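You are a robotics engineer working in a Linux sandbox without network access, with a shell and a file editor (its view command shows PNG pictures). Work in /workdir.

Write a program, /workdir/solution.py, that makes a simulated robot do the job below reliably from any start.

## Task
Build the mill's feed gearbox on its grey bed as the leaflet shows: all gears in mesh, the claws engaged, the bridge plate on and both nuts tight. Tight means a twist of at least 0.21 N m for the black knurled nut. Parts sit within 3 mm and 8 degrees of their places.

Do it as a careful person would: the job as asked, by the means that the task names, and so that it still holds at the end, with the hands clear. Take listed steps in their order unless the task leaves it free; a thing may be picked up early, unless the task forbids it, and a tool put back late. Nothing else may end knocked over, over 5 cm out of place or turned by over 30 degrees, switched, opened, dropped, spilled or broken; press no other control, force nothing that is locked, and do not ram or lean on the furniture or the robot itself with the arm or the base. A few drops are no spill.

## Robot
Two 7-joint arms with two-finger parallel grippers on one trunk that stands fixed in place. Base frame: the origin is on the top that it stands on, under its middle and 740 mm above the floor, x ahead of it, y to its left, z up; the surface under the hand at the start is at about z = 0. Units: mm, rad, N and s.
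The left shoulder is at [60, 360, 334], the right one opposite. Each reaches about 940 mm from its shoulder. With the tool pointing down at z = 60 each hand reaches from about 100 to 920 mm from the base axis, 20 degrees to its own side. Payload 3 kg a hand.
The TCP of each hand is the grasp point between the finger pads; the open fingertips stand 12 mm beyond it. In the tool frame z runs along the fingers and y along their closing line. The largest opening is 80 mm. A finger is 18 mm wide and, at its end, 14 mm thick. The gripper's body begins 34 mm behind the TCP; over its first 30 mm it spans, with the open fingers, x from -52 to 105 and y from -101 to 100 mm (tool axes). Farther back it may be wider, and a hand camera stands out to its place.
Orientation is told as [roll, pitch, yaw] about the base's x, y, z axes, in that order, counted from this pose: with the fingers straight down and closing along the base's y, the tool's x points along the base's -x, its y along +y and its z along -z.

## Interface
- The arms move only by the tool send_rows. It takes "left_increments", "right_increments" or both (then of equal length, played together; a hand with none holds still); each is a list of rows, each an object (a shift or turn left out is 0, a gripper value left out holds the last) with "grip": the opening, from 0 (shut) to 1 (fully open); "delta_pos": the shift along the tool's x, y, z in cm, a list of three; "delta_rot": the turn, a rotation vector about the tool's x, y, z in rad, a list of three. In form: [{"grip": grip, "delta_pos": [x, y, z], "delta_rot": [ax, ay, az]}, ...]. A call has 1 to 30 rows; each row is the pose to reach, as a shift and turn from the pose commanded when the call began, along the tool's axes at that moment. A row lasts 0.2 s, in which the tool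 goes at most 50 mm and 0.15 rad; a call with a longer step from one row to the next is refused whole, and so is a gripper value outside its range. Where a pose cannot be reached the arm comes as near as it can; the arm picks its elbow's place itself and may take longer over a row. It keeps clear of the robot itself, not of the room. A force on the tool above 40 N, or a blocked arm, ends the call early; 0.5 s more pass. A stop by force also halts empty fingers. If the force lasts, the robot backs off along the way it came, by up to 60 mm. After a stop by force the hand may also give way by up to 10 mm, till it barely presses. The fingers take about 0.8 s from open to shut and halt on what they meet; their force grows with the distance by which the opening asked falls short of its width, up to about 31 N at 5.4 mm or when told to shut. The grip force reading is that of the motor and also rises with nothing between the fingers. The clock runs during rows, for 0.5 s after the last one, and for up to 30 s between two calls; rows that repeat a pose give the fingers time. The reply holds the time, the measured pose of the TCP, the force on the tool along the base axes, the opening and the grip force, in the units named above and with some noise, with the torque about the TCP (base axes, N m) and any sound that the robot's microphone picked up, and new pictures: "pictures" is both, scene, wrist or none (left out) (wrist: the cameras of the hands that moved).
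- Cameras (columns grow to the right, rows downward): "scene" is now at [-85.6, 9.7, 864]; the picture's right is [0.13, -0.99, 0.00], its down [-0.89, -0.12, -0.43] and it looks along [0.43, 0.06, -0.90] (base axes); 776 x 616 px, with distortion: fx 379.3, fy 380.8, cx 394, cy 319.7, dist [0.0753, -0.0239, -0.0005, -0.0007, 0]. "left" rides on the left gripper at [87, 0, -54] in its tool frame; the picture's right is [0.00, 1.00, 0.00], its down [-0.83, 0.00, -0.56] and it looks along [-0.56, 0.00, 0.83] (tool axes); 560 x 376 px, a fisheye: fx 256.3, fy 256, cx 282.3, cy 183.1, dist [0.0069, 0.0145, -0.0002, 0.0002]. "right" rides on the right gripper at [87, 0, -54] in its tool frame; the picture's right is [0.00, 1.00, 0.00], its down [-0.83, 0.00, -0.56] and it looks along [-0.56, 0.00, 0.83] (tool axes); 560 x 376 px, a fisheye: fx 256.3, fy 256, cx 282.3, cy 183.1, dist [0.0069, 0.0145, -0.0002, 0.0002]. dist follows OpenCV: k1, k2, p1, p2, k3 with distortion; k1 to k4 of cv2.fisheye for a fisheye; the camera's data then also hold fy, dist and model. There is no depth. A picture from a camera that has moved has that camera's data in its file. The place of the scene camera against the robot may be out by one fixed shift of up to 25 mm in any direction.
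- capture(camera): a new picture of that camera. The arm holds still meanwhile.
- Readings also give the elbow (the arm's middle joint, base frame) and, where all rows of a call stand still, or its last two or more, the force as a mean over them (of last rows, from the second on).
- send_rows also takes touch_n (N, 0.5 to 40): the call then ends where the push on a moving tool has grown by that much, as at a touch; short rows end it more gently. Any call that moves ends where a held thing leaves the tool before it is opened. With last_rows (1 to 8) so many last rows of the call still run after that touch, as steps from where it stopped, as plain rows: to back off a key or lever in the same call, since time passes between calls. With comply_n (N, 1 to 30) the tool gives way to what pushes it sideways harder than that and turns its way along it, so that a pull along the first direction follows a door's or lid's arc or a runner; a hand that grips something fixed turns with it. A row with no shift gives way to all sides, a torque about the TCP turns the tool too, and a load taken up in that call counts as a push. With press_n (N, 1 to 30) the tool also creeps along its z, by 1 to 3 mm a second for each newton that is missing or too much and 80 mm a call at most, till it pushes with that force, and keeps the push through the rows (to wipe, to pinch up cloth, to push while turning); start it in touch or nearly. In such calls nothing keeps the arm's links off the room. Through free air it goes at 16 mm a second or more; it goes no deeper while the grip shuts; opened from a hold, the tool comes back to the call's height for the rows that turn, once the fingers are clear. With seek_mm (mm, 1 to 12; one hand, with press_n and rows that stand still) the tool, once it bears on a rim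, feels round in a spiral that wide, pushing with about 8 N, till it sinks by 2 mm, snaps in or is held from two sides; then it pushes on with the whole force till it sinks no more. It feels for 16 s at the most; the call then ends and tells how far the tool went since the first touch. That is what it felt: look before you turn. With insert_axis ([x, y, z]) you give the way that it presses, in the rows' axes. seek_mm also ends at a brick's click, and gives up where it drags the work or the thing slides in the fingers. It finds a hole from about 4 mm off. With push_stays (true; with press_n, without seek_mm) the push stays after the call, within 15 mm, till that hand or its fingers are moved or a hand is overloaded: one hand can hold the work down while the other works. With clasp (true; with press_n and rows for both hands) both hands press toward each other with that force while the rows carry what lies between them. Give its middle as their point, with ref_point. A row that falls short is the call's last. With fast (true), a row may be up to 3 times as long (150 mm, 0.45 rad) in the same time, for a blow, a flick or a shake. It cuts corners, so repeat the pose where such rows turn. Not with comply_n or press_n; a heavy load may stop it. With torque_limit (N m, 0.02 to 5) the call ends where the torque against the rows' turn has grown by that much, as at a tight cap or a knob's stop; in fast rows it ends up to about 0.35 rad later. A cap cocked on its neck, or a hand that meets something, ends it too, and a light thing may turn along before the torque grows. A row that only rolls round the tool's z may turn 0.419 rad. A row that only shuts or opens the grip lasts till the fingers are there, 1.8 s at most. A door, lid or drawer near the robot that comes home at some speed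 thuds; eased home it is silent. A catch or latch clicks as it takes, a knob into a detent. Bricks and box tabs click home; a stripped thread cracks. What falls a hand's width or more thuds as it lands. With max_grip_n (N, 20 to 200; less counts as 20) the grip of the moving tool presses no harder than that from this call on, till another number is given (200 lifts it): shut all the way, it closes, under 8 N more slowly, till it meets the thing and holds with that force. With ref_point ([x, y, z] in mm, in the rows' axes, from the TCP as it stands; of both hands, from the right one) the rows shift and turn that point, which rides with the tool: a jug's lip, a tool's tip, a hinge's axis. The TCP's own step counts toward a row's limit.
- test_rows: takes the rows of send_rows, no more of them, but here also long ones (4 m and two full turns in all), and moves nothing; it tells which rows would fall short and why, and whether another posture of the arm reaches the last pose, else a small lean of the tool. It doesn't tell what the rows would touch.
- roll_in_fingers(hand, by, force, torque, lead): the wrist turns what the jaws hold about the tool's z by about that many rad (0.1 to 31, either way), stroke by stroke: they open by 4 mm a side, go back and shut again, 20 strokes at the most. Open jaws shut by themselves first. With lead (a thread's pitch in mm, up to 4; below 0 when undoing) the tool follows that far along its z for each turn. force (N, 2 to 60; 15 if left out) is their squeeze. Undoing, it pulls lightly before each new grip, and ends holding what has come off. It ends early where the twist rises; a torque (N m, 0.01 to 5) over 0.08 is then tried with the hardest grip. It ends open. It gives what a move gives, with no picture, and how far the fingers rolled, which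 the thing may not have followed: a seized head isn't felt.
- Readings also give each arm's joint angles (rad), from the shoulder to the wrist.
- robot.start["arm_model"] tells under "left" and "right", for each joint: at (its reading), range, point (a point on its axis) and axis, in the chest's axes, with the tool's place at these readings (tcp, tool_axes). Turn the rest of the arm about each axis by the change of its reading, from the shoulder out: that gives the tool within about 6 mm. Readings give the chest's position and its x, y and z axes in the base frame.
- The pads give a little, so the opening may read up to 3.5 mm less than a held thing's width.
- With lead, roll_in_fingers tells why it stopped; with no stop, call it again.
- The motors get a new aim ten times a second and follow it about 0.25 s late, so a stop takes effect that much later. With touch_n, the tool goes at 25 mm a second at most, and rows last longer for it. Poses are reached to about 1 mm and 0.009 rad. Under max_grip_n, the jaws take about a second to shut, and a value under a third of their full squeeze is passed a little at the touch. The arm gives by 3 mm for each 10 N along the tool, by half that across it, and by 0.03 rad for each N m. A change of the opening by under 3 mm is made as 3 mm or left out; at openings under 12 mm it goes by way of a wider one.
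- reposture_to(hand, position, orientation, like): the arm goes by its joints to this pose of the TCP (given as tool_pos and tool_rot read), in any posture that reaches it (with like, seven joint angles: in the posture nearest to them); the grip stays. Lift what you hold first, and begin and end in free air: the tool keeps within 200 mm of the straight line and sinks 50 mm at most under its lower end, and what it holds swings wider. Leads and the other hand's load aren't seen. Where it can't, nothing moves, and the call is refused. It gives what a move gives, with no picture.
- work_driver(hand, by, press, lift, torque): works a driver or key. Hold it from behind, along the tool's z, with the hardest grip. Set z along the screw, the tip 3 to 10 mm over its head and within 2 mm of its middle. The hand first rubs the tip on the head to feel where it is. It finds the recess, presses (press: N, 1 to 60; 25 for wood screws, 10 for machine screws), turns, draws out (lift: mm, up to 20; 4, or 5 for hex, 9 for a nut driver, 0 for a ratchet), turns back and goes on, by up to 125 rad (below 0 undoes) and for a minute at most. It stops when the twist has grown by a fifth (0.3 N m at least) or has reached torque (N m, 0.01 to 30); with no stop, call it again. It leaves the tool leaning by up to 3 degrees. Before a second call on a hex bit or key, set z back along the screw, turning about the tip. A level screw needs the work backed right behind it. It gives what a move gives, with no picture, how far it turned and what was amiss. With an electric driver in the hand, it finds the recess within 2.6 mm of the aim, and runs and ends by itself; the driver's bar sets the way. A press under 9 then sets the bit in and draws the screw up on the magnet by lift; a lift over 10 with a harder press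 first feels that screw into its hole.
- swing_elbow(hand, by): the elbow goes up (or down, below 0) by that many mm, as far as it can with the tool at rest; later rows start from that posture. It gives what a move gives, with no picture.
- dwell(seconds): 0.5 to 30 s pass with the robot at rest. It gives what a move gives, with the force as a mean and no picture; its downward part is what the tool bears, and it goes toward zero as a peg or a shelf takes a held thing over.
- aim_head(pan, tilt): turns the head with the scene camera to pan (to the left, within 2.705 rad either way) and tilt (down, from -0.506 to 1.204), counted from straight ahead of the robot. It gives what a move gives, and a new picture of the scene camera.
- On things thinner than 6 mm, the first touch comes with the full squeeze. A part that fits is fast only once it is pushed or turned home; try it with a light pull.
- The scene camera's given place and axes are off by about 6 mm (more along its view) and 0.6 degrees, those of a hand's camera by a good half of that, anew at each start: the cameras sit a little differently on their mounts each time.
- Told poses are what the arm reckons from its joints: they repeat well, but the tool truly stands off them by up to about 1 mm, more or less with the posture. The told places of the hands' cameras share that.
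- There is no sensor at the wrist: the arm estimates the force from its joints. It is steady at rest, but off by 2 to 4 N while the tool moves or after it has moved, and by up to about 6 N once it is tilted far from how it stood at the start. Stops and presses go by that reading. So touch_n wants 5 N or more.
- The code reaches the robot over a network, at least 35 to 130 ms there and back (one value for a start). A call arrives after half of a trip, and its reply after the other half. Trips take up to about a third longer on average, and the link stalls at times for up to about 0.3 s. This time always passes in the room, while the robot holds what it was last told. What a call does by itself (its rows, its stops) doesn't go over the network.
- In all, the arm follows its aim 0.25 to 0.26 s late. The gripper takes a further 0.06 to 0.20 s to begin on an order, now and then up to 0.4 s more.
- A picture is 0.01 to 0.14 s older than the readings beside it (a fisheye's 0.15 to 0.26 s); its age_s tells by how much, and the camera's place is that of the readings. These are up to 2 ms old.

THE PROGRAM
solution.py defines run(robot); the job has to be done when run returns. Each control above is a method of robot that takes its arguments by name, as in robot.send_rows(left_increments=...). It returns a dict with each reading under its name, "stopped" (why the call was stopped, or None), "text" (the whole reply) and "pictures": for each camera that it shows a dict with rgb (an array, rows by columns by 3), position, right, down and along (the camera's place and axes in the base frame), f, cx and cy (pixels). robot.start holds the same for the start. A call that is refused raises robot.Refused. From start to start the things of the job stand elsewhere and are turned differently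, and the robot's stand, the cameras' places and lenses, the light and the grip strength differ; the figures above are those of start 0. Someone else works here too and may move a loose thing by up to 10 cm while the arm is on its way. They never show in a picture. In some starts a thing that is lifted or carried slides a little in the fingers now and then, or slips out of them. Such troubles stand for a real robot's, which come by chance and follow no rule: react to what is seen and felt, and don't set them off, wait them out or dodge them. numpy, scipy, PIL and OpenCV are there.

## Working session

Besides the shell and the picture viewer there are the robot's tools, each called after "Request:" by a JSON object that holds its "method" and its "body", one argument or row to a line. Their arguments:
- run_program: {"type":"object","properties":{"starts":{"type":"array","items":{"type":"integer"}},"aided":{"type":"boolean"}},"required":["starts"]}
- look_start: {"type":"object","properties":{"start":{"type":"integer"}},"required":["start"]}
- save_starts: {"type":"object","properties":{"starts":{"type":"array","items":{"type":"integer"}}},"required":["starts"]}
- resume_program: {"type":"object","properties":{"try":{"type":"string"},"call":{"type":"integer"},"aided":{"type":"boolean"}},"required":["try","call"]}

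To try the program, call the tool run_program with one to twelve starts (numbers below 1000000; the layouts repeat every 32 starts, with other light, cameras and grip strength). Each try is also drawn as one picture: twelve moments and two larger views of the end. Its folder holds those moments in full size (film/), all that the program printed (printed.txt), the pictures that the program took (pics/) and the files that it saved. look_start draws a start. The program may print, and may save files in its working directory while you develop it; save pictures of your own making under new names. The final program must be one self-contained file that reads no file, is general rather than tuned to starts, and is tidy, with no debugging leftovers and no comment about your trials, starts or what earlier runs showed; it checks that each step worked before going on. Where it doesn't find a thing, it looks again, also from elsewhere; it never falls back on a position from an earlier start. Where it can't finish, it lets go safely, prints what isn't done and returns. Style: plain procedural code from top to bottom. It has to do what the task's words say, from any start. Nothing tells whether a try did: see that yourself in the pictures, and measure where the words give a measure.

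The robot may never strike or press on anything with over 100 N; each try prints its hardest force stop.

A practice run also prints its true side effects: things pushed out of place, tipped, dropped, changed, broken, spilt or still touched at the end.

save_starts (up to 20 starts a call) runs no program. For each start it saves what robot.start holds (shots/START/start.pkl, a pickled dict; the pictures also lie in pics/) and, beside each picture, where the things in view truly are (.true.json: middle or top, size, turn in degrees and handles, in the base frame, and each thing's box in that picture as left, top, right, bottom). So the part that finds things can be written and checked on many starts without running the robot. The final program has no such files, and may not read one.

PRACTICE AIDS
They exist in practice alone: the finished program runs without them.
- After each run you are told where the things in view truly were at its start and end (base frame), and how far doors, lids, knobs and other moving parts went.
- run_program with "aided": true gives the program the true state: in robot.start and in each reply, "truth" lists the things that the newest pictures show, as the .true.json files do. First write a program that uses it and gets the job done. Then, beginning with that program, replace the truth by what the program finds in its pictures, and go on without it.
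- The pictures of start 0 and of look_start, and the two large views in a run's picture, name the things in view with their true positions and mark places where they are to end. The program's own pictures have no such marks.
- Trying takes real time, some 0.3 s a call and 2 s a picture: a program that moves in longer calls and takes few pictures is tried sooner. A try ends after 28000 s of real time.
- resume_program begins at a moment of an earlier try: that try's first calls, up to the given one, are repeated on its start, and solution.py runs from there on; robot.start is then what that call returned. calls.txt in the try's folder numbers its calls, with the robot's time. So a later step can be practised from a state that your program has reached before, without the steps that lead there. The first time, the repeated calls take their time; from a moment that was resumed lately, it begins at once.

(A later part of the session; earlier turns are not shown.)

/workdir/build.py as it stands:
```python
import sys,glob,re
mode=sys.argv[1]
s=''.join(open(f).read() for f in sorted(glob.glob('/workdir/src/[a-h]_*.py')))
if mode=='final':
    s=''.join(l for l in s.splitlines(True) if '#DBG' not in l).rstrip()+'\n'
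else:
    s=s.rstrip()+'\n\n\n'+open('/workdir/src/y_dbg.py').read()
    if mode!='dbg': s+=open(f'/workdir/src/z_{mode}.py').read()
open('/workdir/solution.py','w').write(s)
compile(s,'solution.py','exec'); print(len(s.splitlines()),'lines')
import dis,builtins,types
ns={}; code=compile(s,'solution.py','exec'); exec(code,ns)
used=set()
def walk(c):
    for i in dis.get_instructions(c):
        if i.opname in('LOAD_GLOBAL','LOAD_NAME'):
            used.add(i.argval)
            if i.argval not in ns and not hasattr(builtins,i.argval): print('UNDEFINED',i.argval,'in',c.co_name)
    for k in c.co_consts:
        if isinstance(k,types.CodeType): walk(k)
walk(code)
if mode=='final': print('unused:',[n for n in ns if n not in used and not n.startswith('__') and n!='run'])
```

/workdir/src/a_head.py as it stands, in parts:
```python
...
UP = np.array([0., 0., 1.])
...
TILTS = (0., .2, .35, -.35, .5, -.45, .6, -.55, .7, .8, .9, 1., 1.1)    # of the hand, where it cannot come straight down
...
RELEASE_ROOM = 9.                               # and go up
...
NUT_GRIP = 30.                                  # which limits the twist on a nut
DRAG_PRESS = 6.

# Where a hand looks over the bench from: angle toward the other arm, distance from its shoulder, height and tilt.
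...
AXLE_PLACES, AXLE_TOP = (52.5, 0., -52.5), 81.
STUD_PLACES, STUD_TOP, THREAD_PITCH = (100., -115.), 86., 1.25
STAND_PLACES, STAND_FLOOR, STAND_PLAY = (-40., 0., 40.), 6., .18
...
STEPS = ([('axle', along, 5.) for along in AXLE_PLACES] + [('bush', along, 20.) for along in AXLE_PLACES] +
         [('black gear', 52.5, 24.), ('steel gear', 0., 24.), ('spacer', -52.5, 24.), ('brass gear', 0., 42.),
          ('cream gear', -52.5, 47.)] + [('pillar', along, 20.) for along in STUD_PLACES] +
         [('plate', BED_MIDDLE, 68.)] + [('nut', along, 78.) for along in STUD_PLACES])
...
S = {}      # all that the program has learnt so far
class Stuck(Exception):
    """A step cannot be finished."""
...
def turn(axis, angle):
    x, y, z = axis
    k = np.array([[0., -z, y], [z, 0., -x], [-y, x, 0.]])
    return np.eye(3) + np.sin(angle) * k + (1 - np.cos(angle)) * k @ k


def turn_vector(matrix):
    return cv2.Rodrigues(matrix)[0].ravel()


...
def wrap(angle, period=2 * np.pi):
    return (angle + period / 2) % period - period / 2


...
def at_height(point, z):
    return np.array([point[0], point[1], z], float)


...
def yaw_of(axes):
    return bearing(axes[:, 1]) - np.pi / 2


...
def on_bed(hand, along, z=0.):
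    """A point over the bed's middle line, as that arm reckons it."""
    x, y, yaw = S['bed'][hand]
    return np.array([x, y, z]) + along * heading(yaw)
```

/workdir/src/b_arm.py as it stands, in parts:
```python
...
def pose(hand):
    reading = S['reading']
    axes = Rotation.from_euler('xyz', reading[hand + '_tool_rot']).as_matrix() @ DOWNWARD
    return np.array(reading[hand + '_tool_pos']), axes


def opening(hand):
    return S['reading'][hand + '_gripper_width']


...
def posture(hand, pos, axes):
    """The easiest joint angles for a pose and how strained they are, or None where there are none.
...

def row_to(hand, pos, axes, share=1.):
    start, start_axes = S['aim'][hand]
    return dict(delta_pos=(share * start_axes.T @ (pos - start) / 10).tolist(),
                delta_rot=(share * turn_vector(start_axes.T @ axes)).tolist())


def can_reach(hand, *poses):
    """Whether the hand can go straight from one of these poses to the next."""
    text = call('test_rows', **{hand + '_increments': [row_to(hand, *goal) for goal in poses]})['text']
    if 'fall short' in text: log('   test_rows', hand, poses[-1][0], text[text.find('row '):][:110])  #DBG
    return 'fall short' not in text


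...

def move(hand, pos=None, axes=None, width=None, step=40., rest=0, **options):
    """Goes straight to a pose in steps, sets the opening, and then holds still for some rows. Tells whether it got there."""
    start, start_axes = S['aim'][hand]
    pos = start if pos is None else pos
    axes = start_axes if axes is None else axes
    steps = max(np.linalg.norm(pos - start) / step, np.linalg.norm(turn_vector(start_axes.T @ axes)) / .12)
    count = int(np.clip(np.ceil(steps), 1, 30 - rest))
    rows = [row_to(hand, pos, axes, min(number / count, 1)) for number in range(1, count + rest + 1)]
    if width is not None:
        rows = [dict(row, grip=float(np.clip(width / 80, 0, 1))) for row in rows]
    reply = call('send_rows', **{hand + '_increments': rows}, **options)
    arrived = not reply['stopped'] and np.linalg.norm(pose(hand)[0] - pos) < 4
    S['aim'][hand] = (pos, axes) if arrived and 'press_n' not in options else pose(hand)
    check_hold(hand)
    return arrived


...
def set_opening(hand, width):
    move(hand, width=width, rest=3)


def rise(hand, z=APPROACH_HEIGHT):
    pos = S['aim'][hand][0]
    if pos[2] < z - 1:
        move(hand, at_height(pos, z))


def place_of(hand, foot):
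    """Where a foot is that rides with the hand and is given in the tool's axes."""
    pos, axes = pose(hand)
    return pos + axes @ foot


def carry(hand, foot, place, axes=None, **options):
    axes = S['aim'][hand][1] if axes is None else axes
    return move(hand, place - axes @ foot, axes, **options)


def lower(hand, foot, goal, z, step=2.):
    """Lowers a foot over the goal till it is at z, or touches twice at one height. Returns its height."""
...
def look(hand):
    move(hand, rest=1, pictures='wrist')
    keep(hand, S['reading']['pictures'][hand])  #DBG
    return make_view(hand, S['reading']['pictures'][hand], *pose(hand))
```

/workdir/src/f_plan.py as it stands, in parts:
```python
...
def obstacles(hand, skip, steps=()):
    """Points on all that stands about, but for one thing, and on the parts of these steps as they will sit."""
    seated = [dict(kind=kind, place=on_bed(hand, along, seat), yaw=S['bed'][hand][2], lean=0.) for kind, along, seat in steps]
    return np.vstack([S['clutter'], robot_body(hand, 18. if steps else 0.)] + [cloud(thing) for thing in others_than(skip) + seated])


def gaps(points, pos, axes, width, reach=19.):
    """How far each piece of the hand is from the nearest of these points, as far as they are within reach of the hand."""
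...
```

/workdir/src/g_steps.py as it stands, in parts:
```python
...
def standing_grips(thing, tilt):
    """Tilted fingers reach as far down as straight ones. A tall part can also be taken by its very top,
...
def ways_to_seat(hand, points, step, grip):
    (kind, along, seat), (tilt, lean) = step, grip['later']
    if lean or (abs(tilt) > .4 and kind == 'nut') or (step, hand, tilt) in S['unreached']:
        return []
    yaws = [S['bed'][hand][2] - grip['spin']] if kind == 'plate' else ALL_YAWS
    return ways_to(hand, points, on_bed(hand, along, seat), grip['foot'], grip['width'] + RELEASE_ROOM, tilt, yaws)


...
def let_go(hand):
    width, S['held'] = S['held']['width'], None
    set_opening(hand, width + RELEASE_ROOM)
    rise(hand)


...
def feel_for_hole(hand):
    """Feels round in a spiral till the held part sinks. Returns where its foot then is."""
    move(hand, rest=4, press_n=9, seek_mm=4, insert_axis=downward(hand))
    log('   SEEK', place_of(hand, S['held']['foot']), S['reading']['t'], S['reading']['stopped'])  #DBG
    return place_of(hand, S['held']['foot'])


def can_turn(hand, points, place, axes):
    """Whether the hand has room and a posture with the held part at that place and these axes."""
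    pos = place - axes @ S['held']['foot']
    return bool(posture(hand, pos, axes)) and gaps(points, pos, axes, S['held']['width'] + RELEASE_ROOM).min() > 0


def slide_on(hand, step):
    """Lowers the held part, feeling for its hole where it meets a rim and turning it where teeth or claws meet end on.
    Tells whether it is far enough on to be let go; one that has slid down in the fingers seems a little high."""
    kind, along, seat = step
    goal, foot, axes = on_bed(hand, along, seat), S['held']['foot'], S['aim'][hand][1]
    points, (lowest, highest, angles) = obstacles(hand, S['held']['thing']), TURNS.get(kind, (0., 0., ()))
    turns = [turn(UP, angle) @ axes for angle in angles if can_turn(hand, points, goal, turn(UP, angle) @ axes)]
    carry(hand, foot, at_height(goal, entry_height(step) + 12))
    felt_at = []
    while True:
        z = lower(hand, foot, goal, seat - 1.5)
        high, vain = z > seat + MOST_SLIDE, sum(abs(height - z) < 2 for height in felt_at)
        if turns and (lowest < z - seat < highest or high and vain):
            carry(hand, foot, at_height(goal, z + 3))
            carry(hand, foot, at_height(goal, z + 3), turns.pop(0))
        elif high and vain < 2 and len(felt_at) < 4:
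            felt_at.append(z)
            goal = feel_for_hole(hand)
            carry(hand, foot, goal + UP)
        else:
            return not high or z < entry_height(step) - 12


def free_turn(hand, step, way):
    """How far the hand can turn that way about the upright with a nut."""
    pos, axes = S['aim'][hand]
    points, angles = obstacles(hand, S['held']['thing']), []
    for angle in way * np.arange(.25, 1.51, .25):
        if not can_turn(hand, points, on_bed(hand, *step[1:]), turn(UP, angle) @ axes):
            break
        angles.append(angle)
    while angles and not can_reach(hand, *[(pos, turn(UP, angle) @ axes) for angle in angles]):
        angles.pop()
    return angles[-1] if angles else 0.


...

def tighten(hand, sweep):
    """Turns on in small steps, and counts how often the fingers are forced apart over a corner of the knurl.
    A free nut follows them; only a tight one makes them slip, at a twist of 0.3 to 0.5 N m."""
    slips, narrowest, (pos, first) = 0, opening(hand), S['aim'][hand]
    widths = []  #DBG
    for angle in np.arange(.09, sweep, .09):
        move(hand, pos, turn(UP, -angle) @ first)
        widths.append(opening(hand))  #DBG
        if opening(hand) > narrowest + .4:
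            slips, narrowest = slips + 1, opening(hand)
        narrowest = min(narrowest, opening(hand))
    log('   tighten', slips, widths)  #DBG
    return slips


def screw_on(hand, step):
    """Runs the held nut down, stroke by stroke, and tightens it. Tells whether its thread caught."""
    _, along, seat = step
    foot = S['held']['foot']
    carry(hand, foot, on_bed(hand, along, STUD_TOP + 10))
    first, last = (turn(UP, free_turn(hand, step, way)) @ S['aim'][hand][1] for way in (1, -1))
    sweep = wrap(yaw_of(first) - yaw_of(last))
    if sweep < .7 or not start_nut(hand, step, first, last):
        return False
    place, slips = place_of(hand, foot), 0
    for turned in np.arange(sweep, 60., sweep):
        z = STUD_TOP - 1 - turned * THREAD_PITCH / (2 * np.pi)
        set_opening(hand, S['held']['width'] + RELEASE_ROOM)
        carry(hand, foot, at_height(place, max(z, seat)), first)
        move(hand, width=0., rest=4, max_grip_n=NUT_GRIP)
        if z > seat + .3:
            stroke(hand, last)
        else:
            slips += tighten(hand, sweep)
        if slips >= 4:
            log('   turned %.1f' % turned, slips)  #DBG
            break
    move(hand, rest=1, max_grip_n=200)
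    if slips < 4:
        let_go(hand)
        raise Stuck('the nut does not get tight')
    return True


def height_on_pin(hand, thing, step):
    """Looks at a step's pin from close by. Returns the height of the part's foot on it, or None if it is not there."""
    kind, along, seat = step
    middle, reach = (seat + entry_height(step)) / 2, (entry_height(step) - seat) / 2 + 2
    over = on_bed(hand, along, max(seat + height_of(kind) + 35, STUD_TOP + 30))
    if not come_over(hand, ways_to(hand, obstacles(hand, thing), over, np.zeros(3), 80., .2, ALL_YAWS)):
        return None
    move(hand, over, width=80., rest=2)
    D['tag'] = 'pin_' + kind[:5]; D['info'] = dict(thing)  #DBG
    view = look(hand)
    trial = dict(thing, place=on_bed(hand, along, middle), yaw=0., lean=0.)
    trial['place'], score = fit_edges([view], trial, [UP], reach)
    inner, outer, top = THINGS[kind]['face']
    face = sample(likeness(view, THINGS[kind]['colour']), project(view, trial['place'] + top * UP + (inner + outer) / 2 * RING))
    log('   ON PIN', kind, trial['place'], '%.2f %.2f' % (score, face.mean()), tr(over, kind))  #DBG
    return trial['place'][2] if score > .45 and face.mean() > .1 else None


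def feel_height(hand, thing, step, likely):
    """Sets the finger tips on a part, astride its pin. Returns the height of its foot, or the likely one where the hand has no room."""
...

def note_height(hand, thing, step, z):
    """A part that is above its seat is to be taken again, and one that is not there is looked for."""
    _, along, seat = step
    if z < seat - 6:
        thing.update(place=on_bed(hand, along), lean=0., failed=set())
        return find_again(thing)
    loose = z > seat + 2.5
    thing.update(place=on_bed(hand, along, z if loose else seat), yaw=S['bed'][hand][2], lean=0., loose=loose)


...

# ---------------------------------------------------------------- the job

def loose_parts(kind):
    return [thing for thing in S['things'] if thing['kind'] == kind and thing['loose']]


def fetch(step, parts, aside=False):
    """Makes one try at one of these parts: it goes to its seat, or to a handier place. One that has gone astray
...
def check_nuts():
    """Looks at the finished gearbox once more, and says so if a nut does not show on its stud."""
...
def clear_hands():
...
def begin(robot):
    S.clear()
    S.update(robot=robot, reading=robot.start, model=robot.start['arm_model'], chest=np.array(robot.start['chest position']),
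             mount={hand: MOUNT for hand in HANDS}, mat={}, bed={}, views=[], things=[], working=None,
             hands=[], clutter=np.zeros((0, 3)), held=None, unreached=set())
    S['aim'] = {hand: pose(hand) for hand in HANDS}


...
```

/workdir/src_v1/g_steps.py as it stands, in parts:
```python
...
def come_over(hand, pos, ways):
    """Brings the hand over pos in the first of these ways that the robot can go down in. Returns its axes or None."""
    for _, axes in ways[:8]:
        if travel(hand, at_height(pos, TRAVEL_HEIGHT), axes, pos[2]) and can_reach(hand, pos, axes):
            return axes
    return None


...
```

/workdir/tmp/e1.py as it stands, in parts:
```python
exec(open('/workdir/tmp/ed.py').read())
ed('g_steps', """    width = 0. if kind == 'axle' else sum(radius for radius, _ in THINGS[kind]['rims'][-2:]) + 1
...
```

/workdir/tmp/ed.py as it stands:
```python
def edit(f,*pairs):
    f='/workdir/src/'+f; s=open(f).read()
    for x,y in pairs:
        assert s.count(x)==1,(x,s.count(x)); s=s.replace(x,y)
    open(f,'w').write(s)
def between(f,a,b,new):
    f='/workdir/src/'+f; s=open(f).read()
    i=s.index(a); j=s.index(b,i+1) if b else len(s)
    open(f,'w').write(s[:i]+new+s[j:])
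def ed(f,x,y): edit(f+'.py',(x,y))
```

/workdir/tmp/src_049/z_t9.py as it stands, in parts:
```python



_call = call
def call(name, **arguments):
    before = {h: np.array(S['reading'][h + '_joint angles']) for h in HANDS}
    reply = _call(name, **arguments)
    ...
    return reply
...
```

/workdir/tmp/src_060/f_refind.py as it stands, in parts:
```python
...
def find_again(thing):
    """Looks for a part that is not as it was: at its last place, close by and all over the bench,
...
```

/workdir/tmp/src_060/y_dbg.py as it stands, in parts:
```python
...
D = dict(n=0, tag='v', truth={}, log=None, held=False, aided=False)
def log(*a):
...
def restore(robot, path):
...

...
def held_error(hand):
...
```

```bash
cd /workdir && cp -r src tmp/src_061 && python3 - <<'E'
exec(open('/workdir/tmp/ed.py').read())
between('b_arm.py', "def row_to(", "def can_reach(", '''def row_to(hand, pos, axes, share=1., pivot=(0., 0., 0.)):
    """The row for that share of the way to a pose, on which a pivot (given in the tool's axes) goes straight."""
    start, start_axes = S['aim'][hand]
    spin = share * turn_vector(start_axes.T @ axes)
    shift = share * (start_axes.T @ (pos + axes @ pivot - start) - pivot) + pivot - cv2.Rodrigues(spin)[0] @ pivot
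    return dict(delta_pos=(shift / 10).tolist(), delta_rot=spin.tolist())


''')
ed('b_arm', "step=40., rest=0, **options):", "step=40., rest=0, pivot=(0., 0., 0.), **options):")
ed('b_arm', "row_to(hand, pos, axes, min(number / count, 1))", "row_to(hand, pos, axes, min(number / count, 1), pivot)")
ed('b_arm', "return move(hand, place - axes @ foot, axes, **options)", "return move(hand, place - axes @ foot, axes, pivot=foot, **options)")
between('g_steps.py', "def can_turn(", "def slide_on(", '''def can_turn(hand, points, step, grip, angle):
    """Whether the hand, in that grip on a step's part, has room and postures to turn so far about the upright."""
    for between in np.linspace(0., angle, int(abs(angle) / .13) + 2)[1:]:
        axes = turn(UP, between) @ S['aim'][hand][1]
        pos = on_bed(hand, *step[1:]) - axes @ grip['foot']
        if not posture(hand, pos, axes) or gaps(points, pos, axes, grip['width'] + RELEASE_ROOM).min() <= 0:
            return False
    return True


''')
ed('g_steps', "if can_turn(hand, points, goal, turn(UP, angle) @ axes)]", "if can_turn(hand, points, step, S['held'], angle)]")
between('g_steps.py', "def free_turn(", "def tighten(", '''def longest_stroke(hand, nut, step, grip):
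    """Brings the hand over a stud. Returns its axes before and after the longest stroke that it has room for, and the angle."""
    place, axes, points, limits = on_bed(hand, step[1], STUD_TOP + 10), S['aim'][hand][1], obstacles(hand, nut), []
    carry(hand, grip['foot'], place)
    for way in (1, -1):
        turns = [turn(UP, angle) @ axes for angle in way * np.arange(.25, 1.51, .25) if can_turn(hand, points, step, grip, angle)]
        while turns and not can_reach(hand, *[(place - turned @ grip['foot'], turned) for turned in turns]):
            turns.pop()
        limits.append(turns[-1] if turns else axes)
    return *limits, wrap(yaw_of(limits[0]) - yaw_of(limits[1]))


def stroke(hand, foot, axes):
    """Turns the nut till the hand has these axes, following the thread down."""
    pos, before = S['aim'][hand]
    carry(hand, foot, pos + before @ foot - wrap(yaw_of(before) - yaw_of(axes)) * THREAD_LEAD * UP, axes)
    log('   stroke %.2f' % wrap(yaw_of(before) - yaw_of(pose(hand)[1])), pose(hand)[0], (S['reading']['stopped'] or '')[:40], S['reading'][hand + '_wrist_force'], S['reading'][hand + '_torque'], S['reading'][hand + '_grasp_force'])  #DBG


def start_nut(hand, step):
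    """Sets the held nut on its stud, turns it once and pulls lightly. Tells whether the thread has caught."""
    goal, foot = on_bed(hand, step[1], STUD_TOP + 10), S['held']['foot']
    first, last, sweep = longest_stroke(hand, S['held']['thing'], step, S['held'])
    for _ in range(4 if sweep > LEAST_STROKE else 0):
        carry(hand, foot, goal)
        carry(hand, foot, goal, first)
        if lower(hand, foot, goal, STUD_TOP - 4, 1.) > STUD_TOP + 1:
            goal = at_height(feel_for_hole(hand), goal[2])
        stroke(hand, foot, last)
        pos = pose(hand)[0]
        caught = not move(hand, pos + 6 * UP, step=.7, touch_n=10)
        log('   pull', caught, pose(hand)[0] - pos, S['reading'][hand + '_wrist_force'])  #DBG
        if caught:
            move(hand, pos)
            return True
    return False


''')
between('g_steps.py', "def screw_on(", "def height_on_pin(", '''def come_to_nut(nut, step):
    """Brings an open hand over a nut on its stud, as upright as it can. Returns the hand, its grip and its longest stroke."""
    for tilt in TILTS[:4]:
        grip = standing_grips(nut, tilt)[0]
        for hand in sorted(S['hands'], key=lambda hand: hand != S['working']):
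            if come_over(hand, ways_to_seat(hand, obstacles(hand, nut), step, grip)):
                set_opening(hand, grip['width'] + RELEASE_ROOM)
                first, last, sweep = longest_stroke(hand, nut, step, grip)
                if sweep > LEAST_STROKE:
                    return hand, grip, first, last, sweep
    raise Stuck('no hand has room to turn the nut')


def run_down(nut, step, z):
    """Runs a nut down its stud from that height, stroke by stroke, and tightens it.
    Returns the height at which it ends, or zero where the fingers do not find it."""
    _, along, seat = step
    hand, grip, first, last, sweep = come_to_nut(nut, step)
    z, slips, there = min(z, STUD_TOP - 1.5), 0, True
    log('   run down', hand, grip['tilt'], 'sweep %.2f' % sweep, 'from %.1f' % z, 't', S['reading']['t'])  #DBG
    for _ in np.arange(0., 60., sweep):
        carry(hand, grip['foot'], on_bed(hand, along, max(z, seat)), first)
        move(hand, width=0., rest=4, max_grip_n=NUT_GRIP)
        there = opening(hand) > grip['width'] - 5
        if there and z > seat + .3:
            stroke(hand, grip['foot'], last)
        elif there:
            slips += tighten(hand, sweep)
        z -= wrap(yaw_of(first) - yaw_of(pose(hand)[1])) * THREAD_LEAD
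        set_opening(hand, grip['width'] + RELEASE_ROOM)
        if slips >= 4 or not there:
            break
    log('   turned to %.1f' % z, slips, there)  #DBG
    move(hand, rest=1, max_grip_n=200)
    rise(hand)
    if there and slips < 4:
        raise Stuck('the nut does not get tight')
    return seat if there else 0.


''')
between('g_steps.py', "def note_height(", "# ---------------------------------------------------------------- the job", '''def finish(hand, thing, step, likely):
    """Feels how high a part sits on its pin, or screws a nut down. One that is above its seat is to be taken again,
    and one that is not there is looked for."""
    kind, along, seat = step
    z = seat if kind == 'plate' else run_down(thing, step, likely) if kind == 'nut' else feel_height(hand, thing, step, likely)
    if z < seat - 6:
        thing.update(place=on_bed(hand, along), lean=0., failed=set())
        return find_again(thing)
    loose = z > seat + 2.5
    thing.update(place=on_bed(hand, along, z if loose else seat), yaw=S['bed'][hand][2], lean=0., loose=loose)


def settle(hand, thing, step):
    """Looks whether a part that was lost over its pin has fallen onto it."""
    z = height_on_pin(hand, thing, step)
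    if z is None:
        find_again(thing)
    else:
        finish(hand, thing, step, z)


def set_in(hand, step):
    """Takes the held part to its place, brings it home and lets go. Where it can't, the part is still held."""
    held = S['held']
    if not come_over(hand, ways_to_seat(hand, obstacles(hand, held['thing']), step, held)):
        return S['unreached'].add((step, hand, held['later'][0]))
    if D['aided']: D['tag'] = 'held_' + step[0][:5]; D['info'] = dict(S['held']); look(hand); held_error(hand)  #DBG
    if not (start_nut if step[0] == 'nut' else slide_on)(hand, step):
        return rise(hand)
    z = place_of(hand, held['foot'])[2]
    let_go(hand)
    finish(hand, held['thing'], step, z)


''')
ed('a_head', "STUD_PLACES, STUD_TOP, THREAD_PITCH = (100., -115.), 86., 1.25", "STUD_PLACES, STUD_TOP, THREAD_LEAD = (100., -115.), 86., 1.25 / (2 * np.pi)")
ed('a_head', "DRAG_PRESS = 6.\n", "LEAST_STROKE = .7\nDRAG_PRESS = 6.\n")
E
python3 build.py dbg; grep -h "turned" runs/061_*/log.txt | sort | uniq -c
```

```text
1956 lines
      1    turned 39.0 4
      6    turned 39.0 5
      7    turned 39.0 6
      7    turned 39.0 7
      1    turned 39.0 8
      1    turned 40.0 7
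```

```bash
cd /workdir && cat src/z_t9.py; awk '$2>1215 && $2<1224' runs/061_start195/calls.txt; awk '$2>1530 && $2<1550' runs/061_start195/calls.txt; grep SAVE runs/061_start197/log.txt | sed -n 10,11p; awk '$2>853 && $2<858' runs/061_start197/calls.txt
```

```text
def run(robot):
    begin(robot)
    aim = S['aim']
    restore(robot, '049_start122/step3')
    S['aim'] = aim
    for t in S['things']: t['failed'] = set()
    make_room()
    log([(t['kind'], t['place']) for t in loose_parts('nut')])
810 1215.2 s send_rows
811 1216.0 s send_rows
812 1216.9 s send_rows
813 1219.3 s send_rows
814 1220.2 s send_rows
815 1222.0 s send_rows
1011 1533.9 s send_rows
1012 1535.8 s send_rows
1013 1538.0 s send_rows
1014 1538.9 s send_rows
1015 1539.0 s test_rows
1016 1539.7 s send_rows
1017 1544.9 s reposture_to
1018 1545.0 s test_rows
1019 1545.9 s send_rows
1020 1547.0 s send_rows
1021 1548.0 s send_rows
1022 1548.9 s send_rows
1023 1549.9 s send_rows
SAVE step9 t 856.3
SAVE step10 t 958.5
548 853.4 s send_rows
549 855.0 s send_rows
550 856.3 s send_rows
551 857.6 s send_rows
```

```bash
cd /workdir && cat > src/z_r.py <<'E'


def run(robot):
    begin(robot)
    aim, t = S['aim'], robot.start['t']
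    path, first, count = {1220: ('061_start195/step15', 15, 1), 1539: ('061_start195/step15', 15, 0), 856: ('061_start197/step9', 9, 1)}[round(t)]
    restore(robot, path)
    S['aim'] = aim
    D['aided'] = False
    if not count:
        S['working'] = 'right'
        settle('right', loose_parts('nut')[0], STEPS[15])
    for step in STEPS[first:first + count]:
        print(step, any(fetch(step, loose_parts(step[0])) for _ in range(40)))
    check_nuts()
    clear_hands()
E
python3 build.py r
```

```text
1972 lines
```

Request:
{"method": "resume_program", "body": {
  "try": "061_start195",
  "call": 814,
  "aided": true
}}

```text
start 195: the program ran to its end; ended at 1652 s after 329 calls; force stops 0; side effects: none; picture: runs/062_start195/film.png
truly, at the start (base frame, mm): flanged bush middle [445.0, 179.0, 24.0], turned -19.0 degrees; steel axle middle [301.0, 195.0, 44.0], turned -53.0 degrees; flanged bush middle [526.0, 245.0, 24.0], turned 19.0 degrees; steel axle middle [325.0, 163.0, 44.0], turned -53.0 degrees; flanged bush middle [340.0, 352.0, 24.0], turned 47.0 degrees; black gear middle [349.0, -218.0, 21.0], turned 168.0 degrees; steel gear middle [166.0, 33.0, 12.0], turned 47.0 degrees; brass gear middle [393.0, -290.0, 12.0], turned 123.0 degrees; short spacer middle [338.0, -20.0, 12.0], turned -56.0 degrees; blue pillar middle [445.0, -192.0, 24.0], turned 85.0 degrees; bridge plate middle [397.0, -26.0, 5.0], turned -85.0 degrees; black knurled nut middle [338.0, -139.0, 9.0], turned 84.0 degrees; black knurled nut middle [344.0, -432.0, 9.0], turned 108.0 degrees; gearbox leaflet middle [625.0, -104.0, 133.0], turned -95.0 degrees; red handwheel middle [402.0, -540.0, 34.0], turned -90.0 degrees; axle stand middle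 [301.0, 195.0, 10.0], turned -53.0 degrees
truly, at the end (base frame, mm): steel axle middle [267.0, -95.0, 43.0], turned -79.0 degrees; flanged bush middle [267.0, 10.0, 44.0], turned -62.0 degrees; steel axle middle [267.0, -42.0, 43.0], turned -101.0 degrees; flanged bush middle [267.0, -42.0, 44.0], turned -62.0 degrees; steel axle middle [267.0, 10.0, 43.0], turned -101.0 degrees; flanged bush middle [267.0, -95.0, 44.0], turned 1.0 degrees; black gear middle [267.0, 11.0, 45.0], turned -180.0 degrees; steel gear middle [267.0, -42.0, 36.0], turned 148.0 degrees; brass gear middle [267.0, -42.0, 54.0], turned 157.0 degrees; short spacer middle [267.0, -95.0, 36.0], turned 24.0 degrees; cream gear middle [267.0, -95.0, 56.0], turned -76.0 degrees; blue pillar middle [267.0, 57.0, 44.0], turned 130.0 degrees; bridge plate middle [267.0, -50.0, 72.0], turned -90.0 degrees; black knurled nut middle [267.0, 58.0, 86.0], turned -75.0 degrees; black knurled nut middle [267.0, -158.0, 86.0], turned 37.0 degrees; axle stand middle [300.0, 194.0, 10.0], turned -53.0 degrees
('nut', -115.0, 78.0) True
```

Request:
{"method": "resume_program", "body": {
  "try": "061_start195",
  "call": 1014,
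  "aided": true
}}

```text
start 195: the program crashed; ended at 1537 s after 0 calls; force stops 32, the hardest at 59 N; side effects: none; picture: runs/063_start195/film.png
truly, at the start (base frame, mm): flanged bush middle [445.0, 179.0, 24.0], turned -19.0 degrees; steel axle middle [301.0, 195.0, 44.0], turned -53.0 degrees; flanged bush middle [526.0, 245.0, 24.0], turned 19.0 degrees; steel axle middle [325.0, 163.0, 44.0], turned -53.0 degrees; flanged bush middle [340.0, 352.0, 24.0], turned 47.0 degrees; black gear middle [349.0, -218.0, 21.0], turned 168.0 degrees; steel gear middle [166.0, 33.0, 12.0], turned 47.0 degrees; brass gear middle [393.0, -290.0, 12.0], turned 123.0 degrees; short spacer middle [338.0, -20.0, 12.0], turned -56.0 degrees; blue pillar middle [445.0, -192.0, 24.0], turned 85.0 degrees; bridge plate middle [397.0, -26.0, 5.0], turned -85.0 degrees; black knurled nut middle [338.0, -139.0, 9.0], turned 84.0 degrees; black knurled nut middle [344.0, -432.0, 9.0], turned 108.0 degrees; gearbox leaflet middle [625.0, -104.0, 133.0], turned -95.0 degrees; red handwheel middle [402.0, -540.0, 34.0], turned -90.0 degrees; axle stand middle [301.0, 195.0, 10.0], turned -53.0 degrees
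truly, at the end (base frame, mm): steel axle middle [267.0, -95.0, 43.0], turned -79.0 degrees; steel axle middle [267.0, -42.0, 43.0], turned -101.0 degrees; steel axle middle [267.0, 10.0, 43.0], turned -101.0 degrees; black gear middle [267.0, 11.0, 45.0], turned -180.0 degrees; steel gear middle [267.0, -42.0, 36.0], turned 148.0 degrees; brass gear middle [267.0, -42.0, 54.0], turned 157.0 degrees; cream gear middle [267.0, -95.0, 56.0], turned -76.0 degrees; blue pillar middle [267.0, -158.0, 44.0], turned 147.0 degrees; blue pillar middle [267.0, 57.0, 44.0], turned 130.0 degrees; bridge plate middle [267.0, -50.0, 72.0], turned -90.0 degrees; black knurled nut middle [267.0, 58.0, 86.0], turned -75.0 degrees; black knurled nut middle [267.0, -158.0, 90.0], turned 157.0 degrees; gearbox leaflet middle [625.0, -104.0, 133.0], turned -95.0 degrees; locating pin middle [257.0, 850.0, 26.0], turned -90.0 degrees; locating pin middle [257.0, 890.0, 26.0], turned -90.0 degrees; locating pin middle [257.0, 810.0, 26.0], turned -90.0 degrees
Traceback (most recent call last):
  File "solution.py", line 1962, in run
    path, first, count = {1220: ('061_start195/step15', 15, 1), 1539: ('061_start195/step15', 15, 0), 856: ('061_start197/step9', 9, 1)}[round(t)]
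                         ~~~~~~~~~~~~~~~~~~~~~~~~~~~~~~~~~~~~~~~~~~~~~~~~~~~~~~~~~~~~~~~~~~~~~~~~~~~~~~~~~~~~~~~~~~~~~~~~~~~~~~~~~~~~~~~^^^^^^^^^^
KeyError: 1537
```

Request:
{"method": "resume_program", "body": {
  "try": "061_start197",
  "call": 550,
  "aided": true
}}

```text
start 197: the program ran to its end; ended at 1012 s after 105 calls; force stops 1, the hardest at 40 N; side effects: none; picture: runs/064_start197/film.png
truly, at the start (base frame, mm): steel axle middle [291.0, 241.0, 44.0], turned -113.0 degrees; flanged bush middle [504.0, 44.0, 24.0], turned -7.0 degrees; steel axle middle [275.0, 204.0, 44.0], turned -113.0 degrees; flanged bush middle [406.0, 245.0, 24.0], turned 73.0 degrees; steel axle middle [260.0, 167.0, 44.0], turned -113.0 degrees; flanged bush middle [368.0, 381.0, 24.0], turned 87.0 degrees; black gear middle [417.0, -129.0, 21.0], turned -88.0 degrees; steel gear middle [168.0, -223.0, 12.0], turned -153.0 degrees; brass gear middle [196.0, -340.0, 12.0], turned -21.0 degrees; short spacer middle [517.0, -331.0, 12.0], turned -153.0 degrees; cream gear middle [316.0, -363.0, 9.0], turned -74.0 degrees; blue pillar middle [89.0, -22.0, 24.0], turned -93.0 degrees; blue pillar middle [143.0, 197.0, 24.0], turned -84.0 degrees; bridge plate middle [341.0, -51.0, 5.0], turned -89.0 degrees; black knurled nut middle [301.0, -248.0, 9.0], turned -93.0 degrees; black knurled nut middle [184.0, 9.0, 9.0], turned -93.0 degrees
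truly, at the end (base frame, mm): steel axle middle [267.0, -95.0, 43.0], turned -158.0 degrees; flanged bush middle [267.0, -43.0, 44.0], turned -50.0 degrees; steel axle middle [267.0, -43.0, 43.0], turned -101.0 degrees; flanged bush middle [267.0, 10.0, 44.0], turned 70.0 degrees; steel axle middle [267.0, 10.0, 43.0], turned -101.0 degrees; flanged bush middle [267.0, -95.0, 44.0], turned 42.0 degrees; black gear middle [266.0, 11.0, 45.0], turned -79.0 degrees; steel gear middle [267.0, -42.0, 36.0], turned -80.0 degrees; brass gear middle [267.0, -42.0, 54.0], turned 40.0 degrees; short spacer middle [268.0, -95.0, 36.0], turned -138.0 degrees; cream gear middle [316.0, -363.0, 9.0], turned -74.0 degrees; blue pillar middle [89.0, -22.0, 24.0], turned -93.0 degrees; blue pillar middle [143.0, 197.0, 24.0], turned -84.0 degrees; bridge plate middle [461.0, 158.0, 5.0], turned -120.0 degrees; black knurled nut middle [301.0, -248.0, 9.0], turned -93.0 degrees; black knurled nut middle [184.0, 9.0, 9.0], turned -93.0 degrees
('brass gear', 0.0, 42.0) True
```

```bash
cd /workdir && sed -i 's/1539: /1537: /' src/z_r.py && python3 build.py r; for d in 062_start195 064_start197; do grep -v "refused\|way not clear\|try lean" runs/$d/log.txt | sed 's/; the commanded pose.*\[array/ [array/; s/(the readings are from after the stop)//' | cut -c1-200; done
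```

```text
1972 lines
('nut', -115.0, 78.0) left (-0.35, 0.0, 0.0, 43.0, 7, 0.0, 0.0) [ 344.  -432.6    0. ] lean 0.00 cost 11.6 True t 1220.2
('nut', -115.0, 78.0) left (-0.35, 0.0, 0.0, 43.0, -4, 0.0, 0.0) [ 344.  -432.6    0. ] lean 0.00 cost 31.2 True t 1246.4
('nut', -115.0, 78.0) left (-0.35, 0.0, 0.0, 79.0, 7, 0.0, 22.0) [ 344.  -432.6    0. ] lean 0.00 cost 54.5 True t 1293.3
('nut', -115.0, 78.0) right (-0.35, 0.0, 0.0, 43.0, -4, 0.0, 0.0) [ 344.  -432.6    0. ] lean 0.00 cost 69.5 True t 1341.3
   fit nut [ 344.  -431.5    0. ] moved [0.  1.1 0. ] 0.00 score 0.78 truth 0.5
   grip right width 28.7 [0.23 0.78 0.34]
   down [ 0.33  0.62 85.27] stopped in row 5 ( [-0.3, -0.3, 1.1]
   stroke 2.25 [ 270.1 -168.6  101. ]  [2.6, -2.9, 0.4] [-0.02, 0.16, 0.07] 31.9
   pull True [0.1 0.  0.1] [1.4, -1.0, -0.6]
   run down right 0.0 sweep 3.00 from 84.5 t 1402.8
   stroke 3.00 [ 266.9 -158.2  100.8]  [-1.3, -4.5, 1.6] [-0.01, -0.17, 0.13] 31.8
   stroke 3.00 [ 267.1 -158.    99.9]  [-1.5, -4.4, 2.3] [0.04, -0.09, 0.04] 31.9
   stroke 3.00 [ 267.1 -157.7   99.4]  [-1.6, -3.8, 3.3] [0.1, -0.21, 0.17] 31.9
   stroke 3.00 [ 267.1 -157.6   98.9]  [-0.5, -1.2, 0.3] [-0.05, -0.15, 0.22] 31.7
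   stroke 3.00 [ 267.  -158.    98.3]  [-0.8, -3.4, 2.2] [0.05, -0.09, 0.16] 32.1
   stroke 3.00 [ 266.8 -157.9   97.7]  [-1.6, -5.0, 1.5] [-0.14, -0.14, 0.08] 32.0
   stroke 3.00 [ 266.9 -158.2   96.8]  [-1.3, -3.4, 1.3] [-0.05, -0.18, 0.13] 31.7
   stroke 3.00 [ 266.7 -157.8   96.4]  [-1.6, -4.6, 2.2] [-0.09, -0.16, 0.16] 32.0
   stroke 3.00 [ 266.8 -157.9   95.9]  [-1.0, -5.7, 1.9] [0.27, 0.04, -0.04] 32.5
   stroke 3.00 [ 266.9 -158.    95.1]  [-0.6, -5.7, 2.4] [0.15, 0.01, 0.18] 32.3
   stroke 3.00 [ 266.8 -157.8   94.8]  [-0.7, -1.0, 1.1] [-0.08, -0.1, 0.12] 32.5
   tighten 0 [28.7, 28.7, 28.7, 28.7, 28.7, 28.7, 28.7, 28.7, 28.7, 28.7, 28.7, 28.7, 28.7, 28.7, 28.7, 28.7, 28.7, 28.7, 28.7, 28.7, 28.7, 28.7, 28.7, 28.7, 28.7, 28.7, 28.7, 28.7, 28.7, 28.7, 28.7, 
   tighten 4 [29.3, 29.3, 29.3, 29.3, 29.4, 29.3, 28.9, 28.7, 28.7, 28.8, 29.3, 29.4, 29.4, 29.0, 28.7, 28.9, 29.3, 29.5, 29.4, 29.0, 28.7, 29.0, 29.3, 29.5, 29.3, 29.0, 28.7, 29.0, 29.3, 29.5, 29.3, 
   turned to 76.7 4 True
   last look [(array([266.55,  54.18,  78.  ]), 0.336487740278244), (array([266.05,  57.68,  78.  ]), 0.8772304058074951), (array([266.55,  56.88,  78.  ]), 0.6724172830581665)]
   last look [(array([ 265.92, -157.82,   78.  ]), 0.6887693405151367), (array([ 267.32, -157.82,   78.  ]), 0.7429869771003723), (array([ 266.72, -157.52,   78.  ]), 0.8130342364311218)]
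('brass gear', 0.0, 42.0) left (-0.35, 0.0, 0.0, 38.0, 11, 0.0, 0.0) [ 196.   -340.91    0.  ] lean 0.00 cost 8.2 True t 856.3
   no posture left [ 196.   -340.91   32.36] -2.88
   no posture left [ 196.   -340.91   32.36] -3.14
   no posture left [ 196.   -340.91   32.36] -3.40
   no posture left [ 196.   -340.91   32.36] -2.62
   no posture left [ 196.   -340.91   32.36] -2.36
   no posture left [ 196.   -340.91   32.36] -3.67
('brass gear', 0.0, 42.0) left (-0.35, 0.0, 0.0, 58.0, 7, 0.0, 0.0) [ 196.   -340.91    0.  ] lean 0.00 cost 26.1 True t 862.2
   no posture left [ 196.   -340.91   21.36] -2.88
   no posture left [ 196.   -340.91   21.36] -2.62
   no posture left [ 196.   -340.91   21.36] -2.36
   no posture left [ 196.   -340.91   21.36] -3.14
   no posture left [ 196.   -340.91   21.36] -3.40
   no posture left [ 196.   -340.91   21.36] -3.67
('brass gear', 0.0, 42.0) left (-0.45, 0.0, 0.0, 58.0, 9, 0.0, 0.0) [ 196.   -340.91    0.  ] lean 0.00 cost 42.9 True t 862.2
   fit brass gear [ 197.7  -340.11    0.  ] moved [1.7 0.8 0. ] 0.00 score 0.82 truth 1.7
   grip left width 44.0 [ 0.3   0.41 -0.42]
   down [ 0.17  0.04 46.8 ] stopped in row 4 ( [-1.2, 0.1, 0.2]
   felt [-0.01 -0.39 47.2 ] stopped in row 4 ( [-0.7, -0.5, 0.9]
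   FELT brass gear tilt 0.0 5.2 likely 4.8
('brass gear', 0.0, 42.0) right (0.0, 0.0, 0.0, 58.0, 0, 0.0, 0.0) [267.71 -42.91  47.2 ] lean 0.00 cost 31.3 True t 934.7
   grip right width 43.6 [-0.41  0.11  0.  ]
   down [ 0.02 -0.42 47.  ] stopped in row 4 ( [-0.4, -2.1, 1.1]
   down [-0.18  0.36 42.2 ] stopped in row 5 ( [-0.3, -1.6, 1.6]
   felt [-0.53 -0.16 41.9 ] stopped in row 4 ( [-0.7, -1.2, 0.5]
   FELT brass gear tilt 0.0 -0.1 likely 0.2
   last look [(array([ 300.6 , -247.71,    0.  ]), 0.8167011737823486), (array([ 300.  , -248.11,    0.  ]), 0.7804374098777771), (array([ 300.  , -247.51,    0.  ]), 0.8309920430183411)]
   last look [(array([184.3 ,   8.89,   0.  ]), 0.7521691918373108), (array([183.6 ,   8.69,   0.  ]), 0.8277277946472168), (array([184.8 ,   8.79,   0.  ]), 0.737127423286438)]
```

Request:
{"method": "resume_program", "body": {
  "try": "061_start195",
  "call": 1014,
  "aided": true
}}

```text
start 195: the program ran to its end; ended at 1745 s after 159 calls; force stops 0; side effects: none; picture: runs/065_start195/film.png
truly, at the start (base frame, mm): flanged bush middle [445.0, 179.0, 24.0], turned -19.0 degrees; steel axle middle [301.0, 195.0, 44.0], turned -53.0 degrees; flanged bush middle [526.0, 245.0, 24.0], turned 19.0 degrees; steel axle middle [325.0, 163.0, 44.0], turned -53.0 degrees; flanged bush middle [340.0, 352.0, 24.0], turned 47.0 degrees; black gear middle [349.0, -218.0, 21.0], turned 168.0 degrees; steel gear middle [166.0, 33.0, 12.0], turned 47.0 degrees; brass gear middle [393.0, -290.0, 12.0], turned 123.0 degrees; short spacer middle [338.0, -20.0, 12.0], turned -56.0 degrees; blue pillar middle [445.0, -192.0, 24.0], turned 85.0 degrees; bridge plate middle [397.0, -26.0, 5.0], turned -85.0 degrees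; black knurled nut middle [338.0, -139.0, 9.0], turned 84.0 degrees; black knurled nut middle [344.0, -432.0, 9.0], turned 108.0 degrees; gearbox leaflet middle [625.0, -104.0, 133.0], turned -95.0 degrees; red handwheel middle [402.0, -540.0, 34.0], turned -90.0 degrees; axle stand middle [301.0, 195.0, 10.0], turned -53.0 degrees
truly, at the end (base frame, mm): steel axle middle [267.0, -95.0, 43.0], turned -79.0 degrees; steel axle middle [267.0, -42.0, 43.0], turned -101.0 degrees; steel axle middle [267.0, 10.0, 43.0], turned -101.0 degrees; black gear middle [267.0, 11.0, 45.0], turned -180.0 degrees; steel gear middle [267.0, -42.0, 36.0], turned 148.0 degrees; brass gear middle [267.0, -42.0, 54.0], turned 157.0 degrees; cream gear middle [267.0, -95.0, 56.0], turned -76.0 degrees; bridge plate middle [267.0, -50.0, 72.0], turned -90.0 degrees; black knurled nut middle [267.0, 58.0, 86.0], turned -75.0 degrees; black knurled nut middle [267.0, -157.0, 86.0], turned 48.0 degrees; axle stand middle [300.0, 194.0, 10.0], turned -53.0 degrees; locating pin middle [257.0, 850.0, 26.0], turned -90.0 degrees; locating pin middle [257.0, 890.0, 26.0], turned -90.0 degrees; locating pin middle [257.0, 810.0, 26.0], turned -90.0 degrees; locating pin middle [257.0, 930.0, 26.0], turned -90.0 degrees; locating pin stand middle [257.0, 870.0, 10.0], turned -90.0 degrees
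```

```bash
cd /workdir && python3 - <<'E'
exec(open('/workdir/tmp/ed.py').read())
ed('g_steps', "        widths.append(opening(hand))  #DBG\n", "        widths.append(S['reading'][hand + '_torque'][2])  #DBG\n")
ed('g_steps', "log('   tighten', slips, widths)  #DBG", "log('   tighten', slips, 'grip', S['reading'][hand + '_grasp_force'], 'torque', np.percentile(widths, [10, 50, 90]), np.array(widths))  #DBG")
E
python3 build.py dbg
```

```text
1956 lines
```

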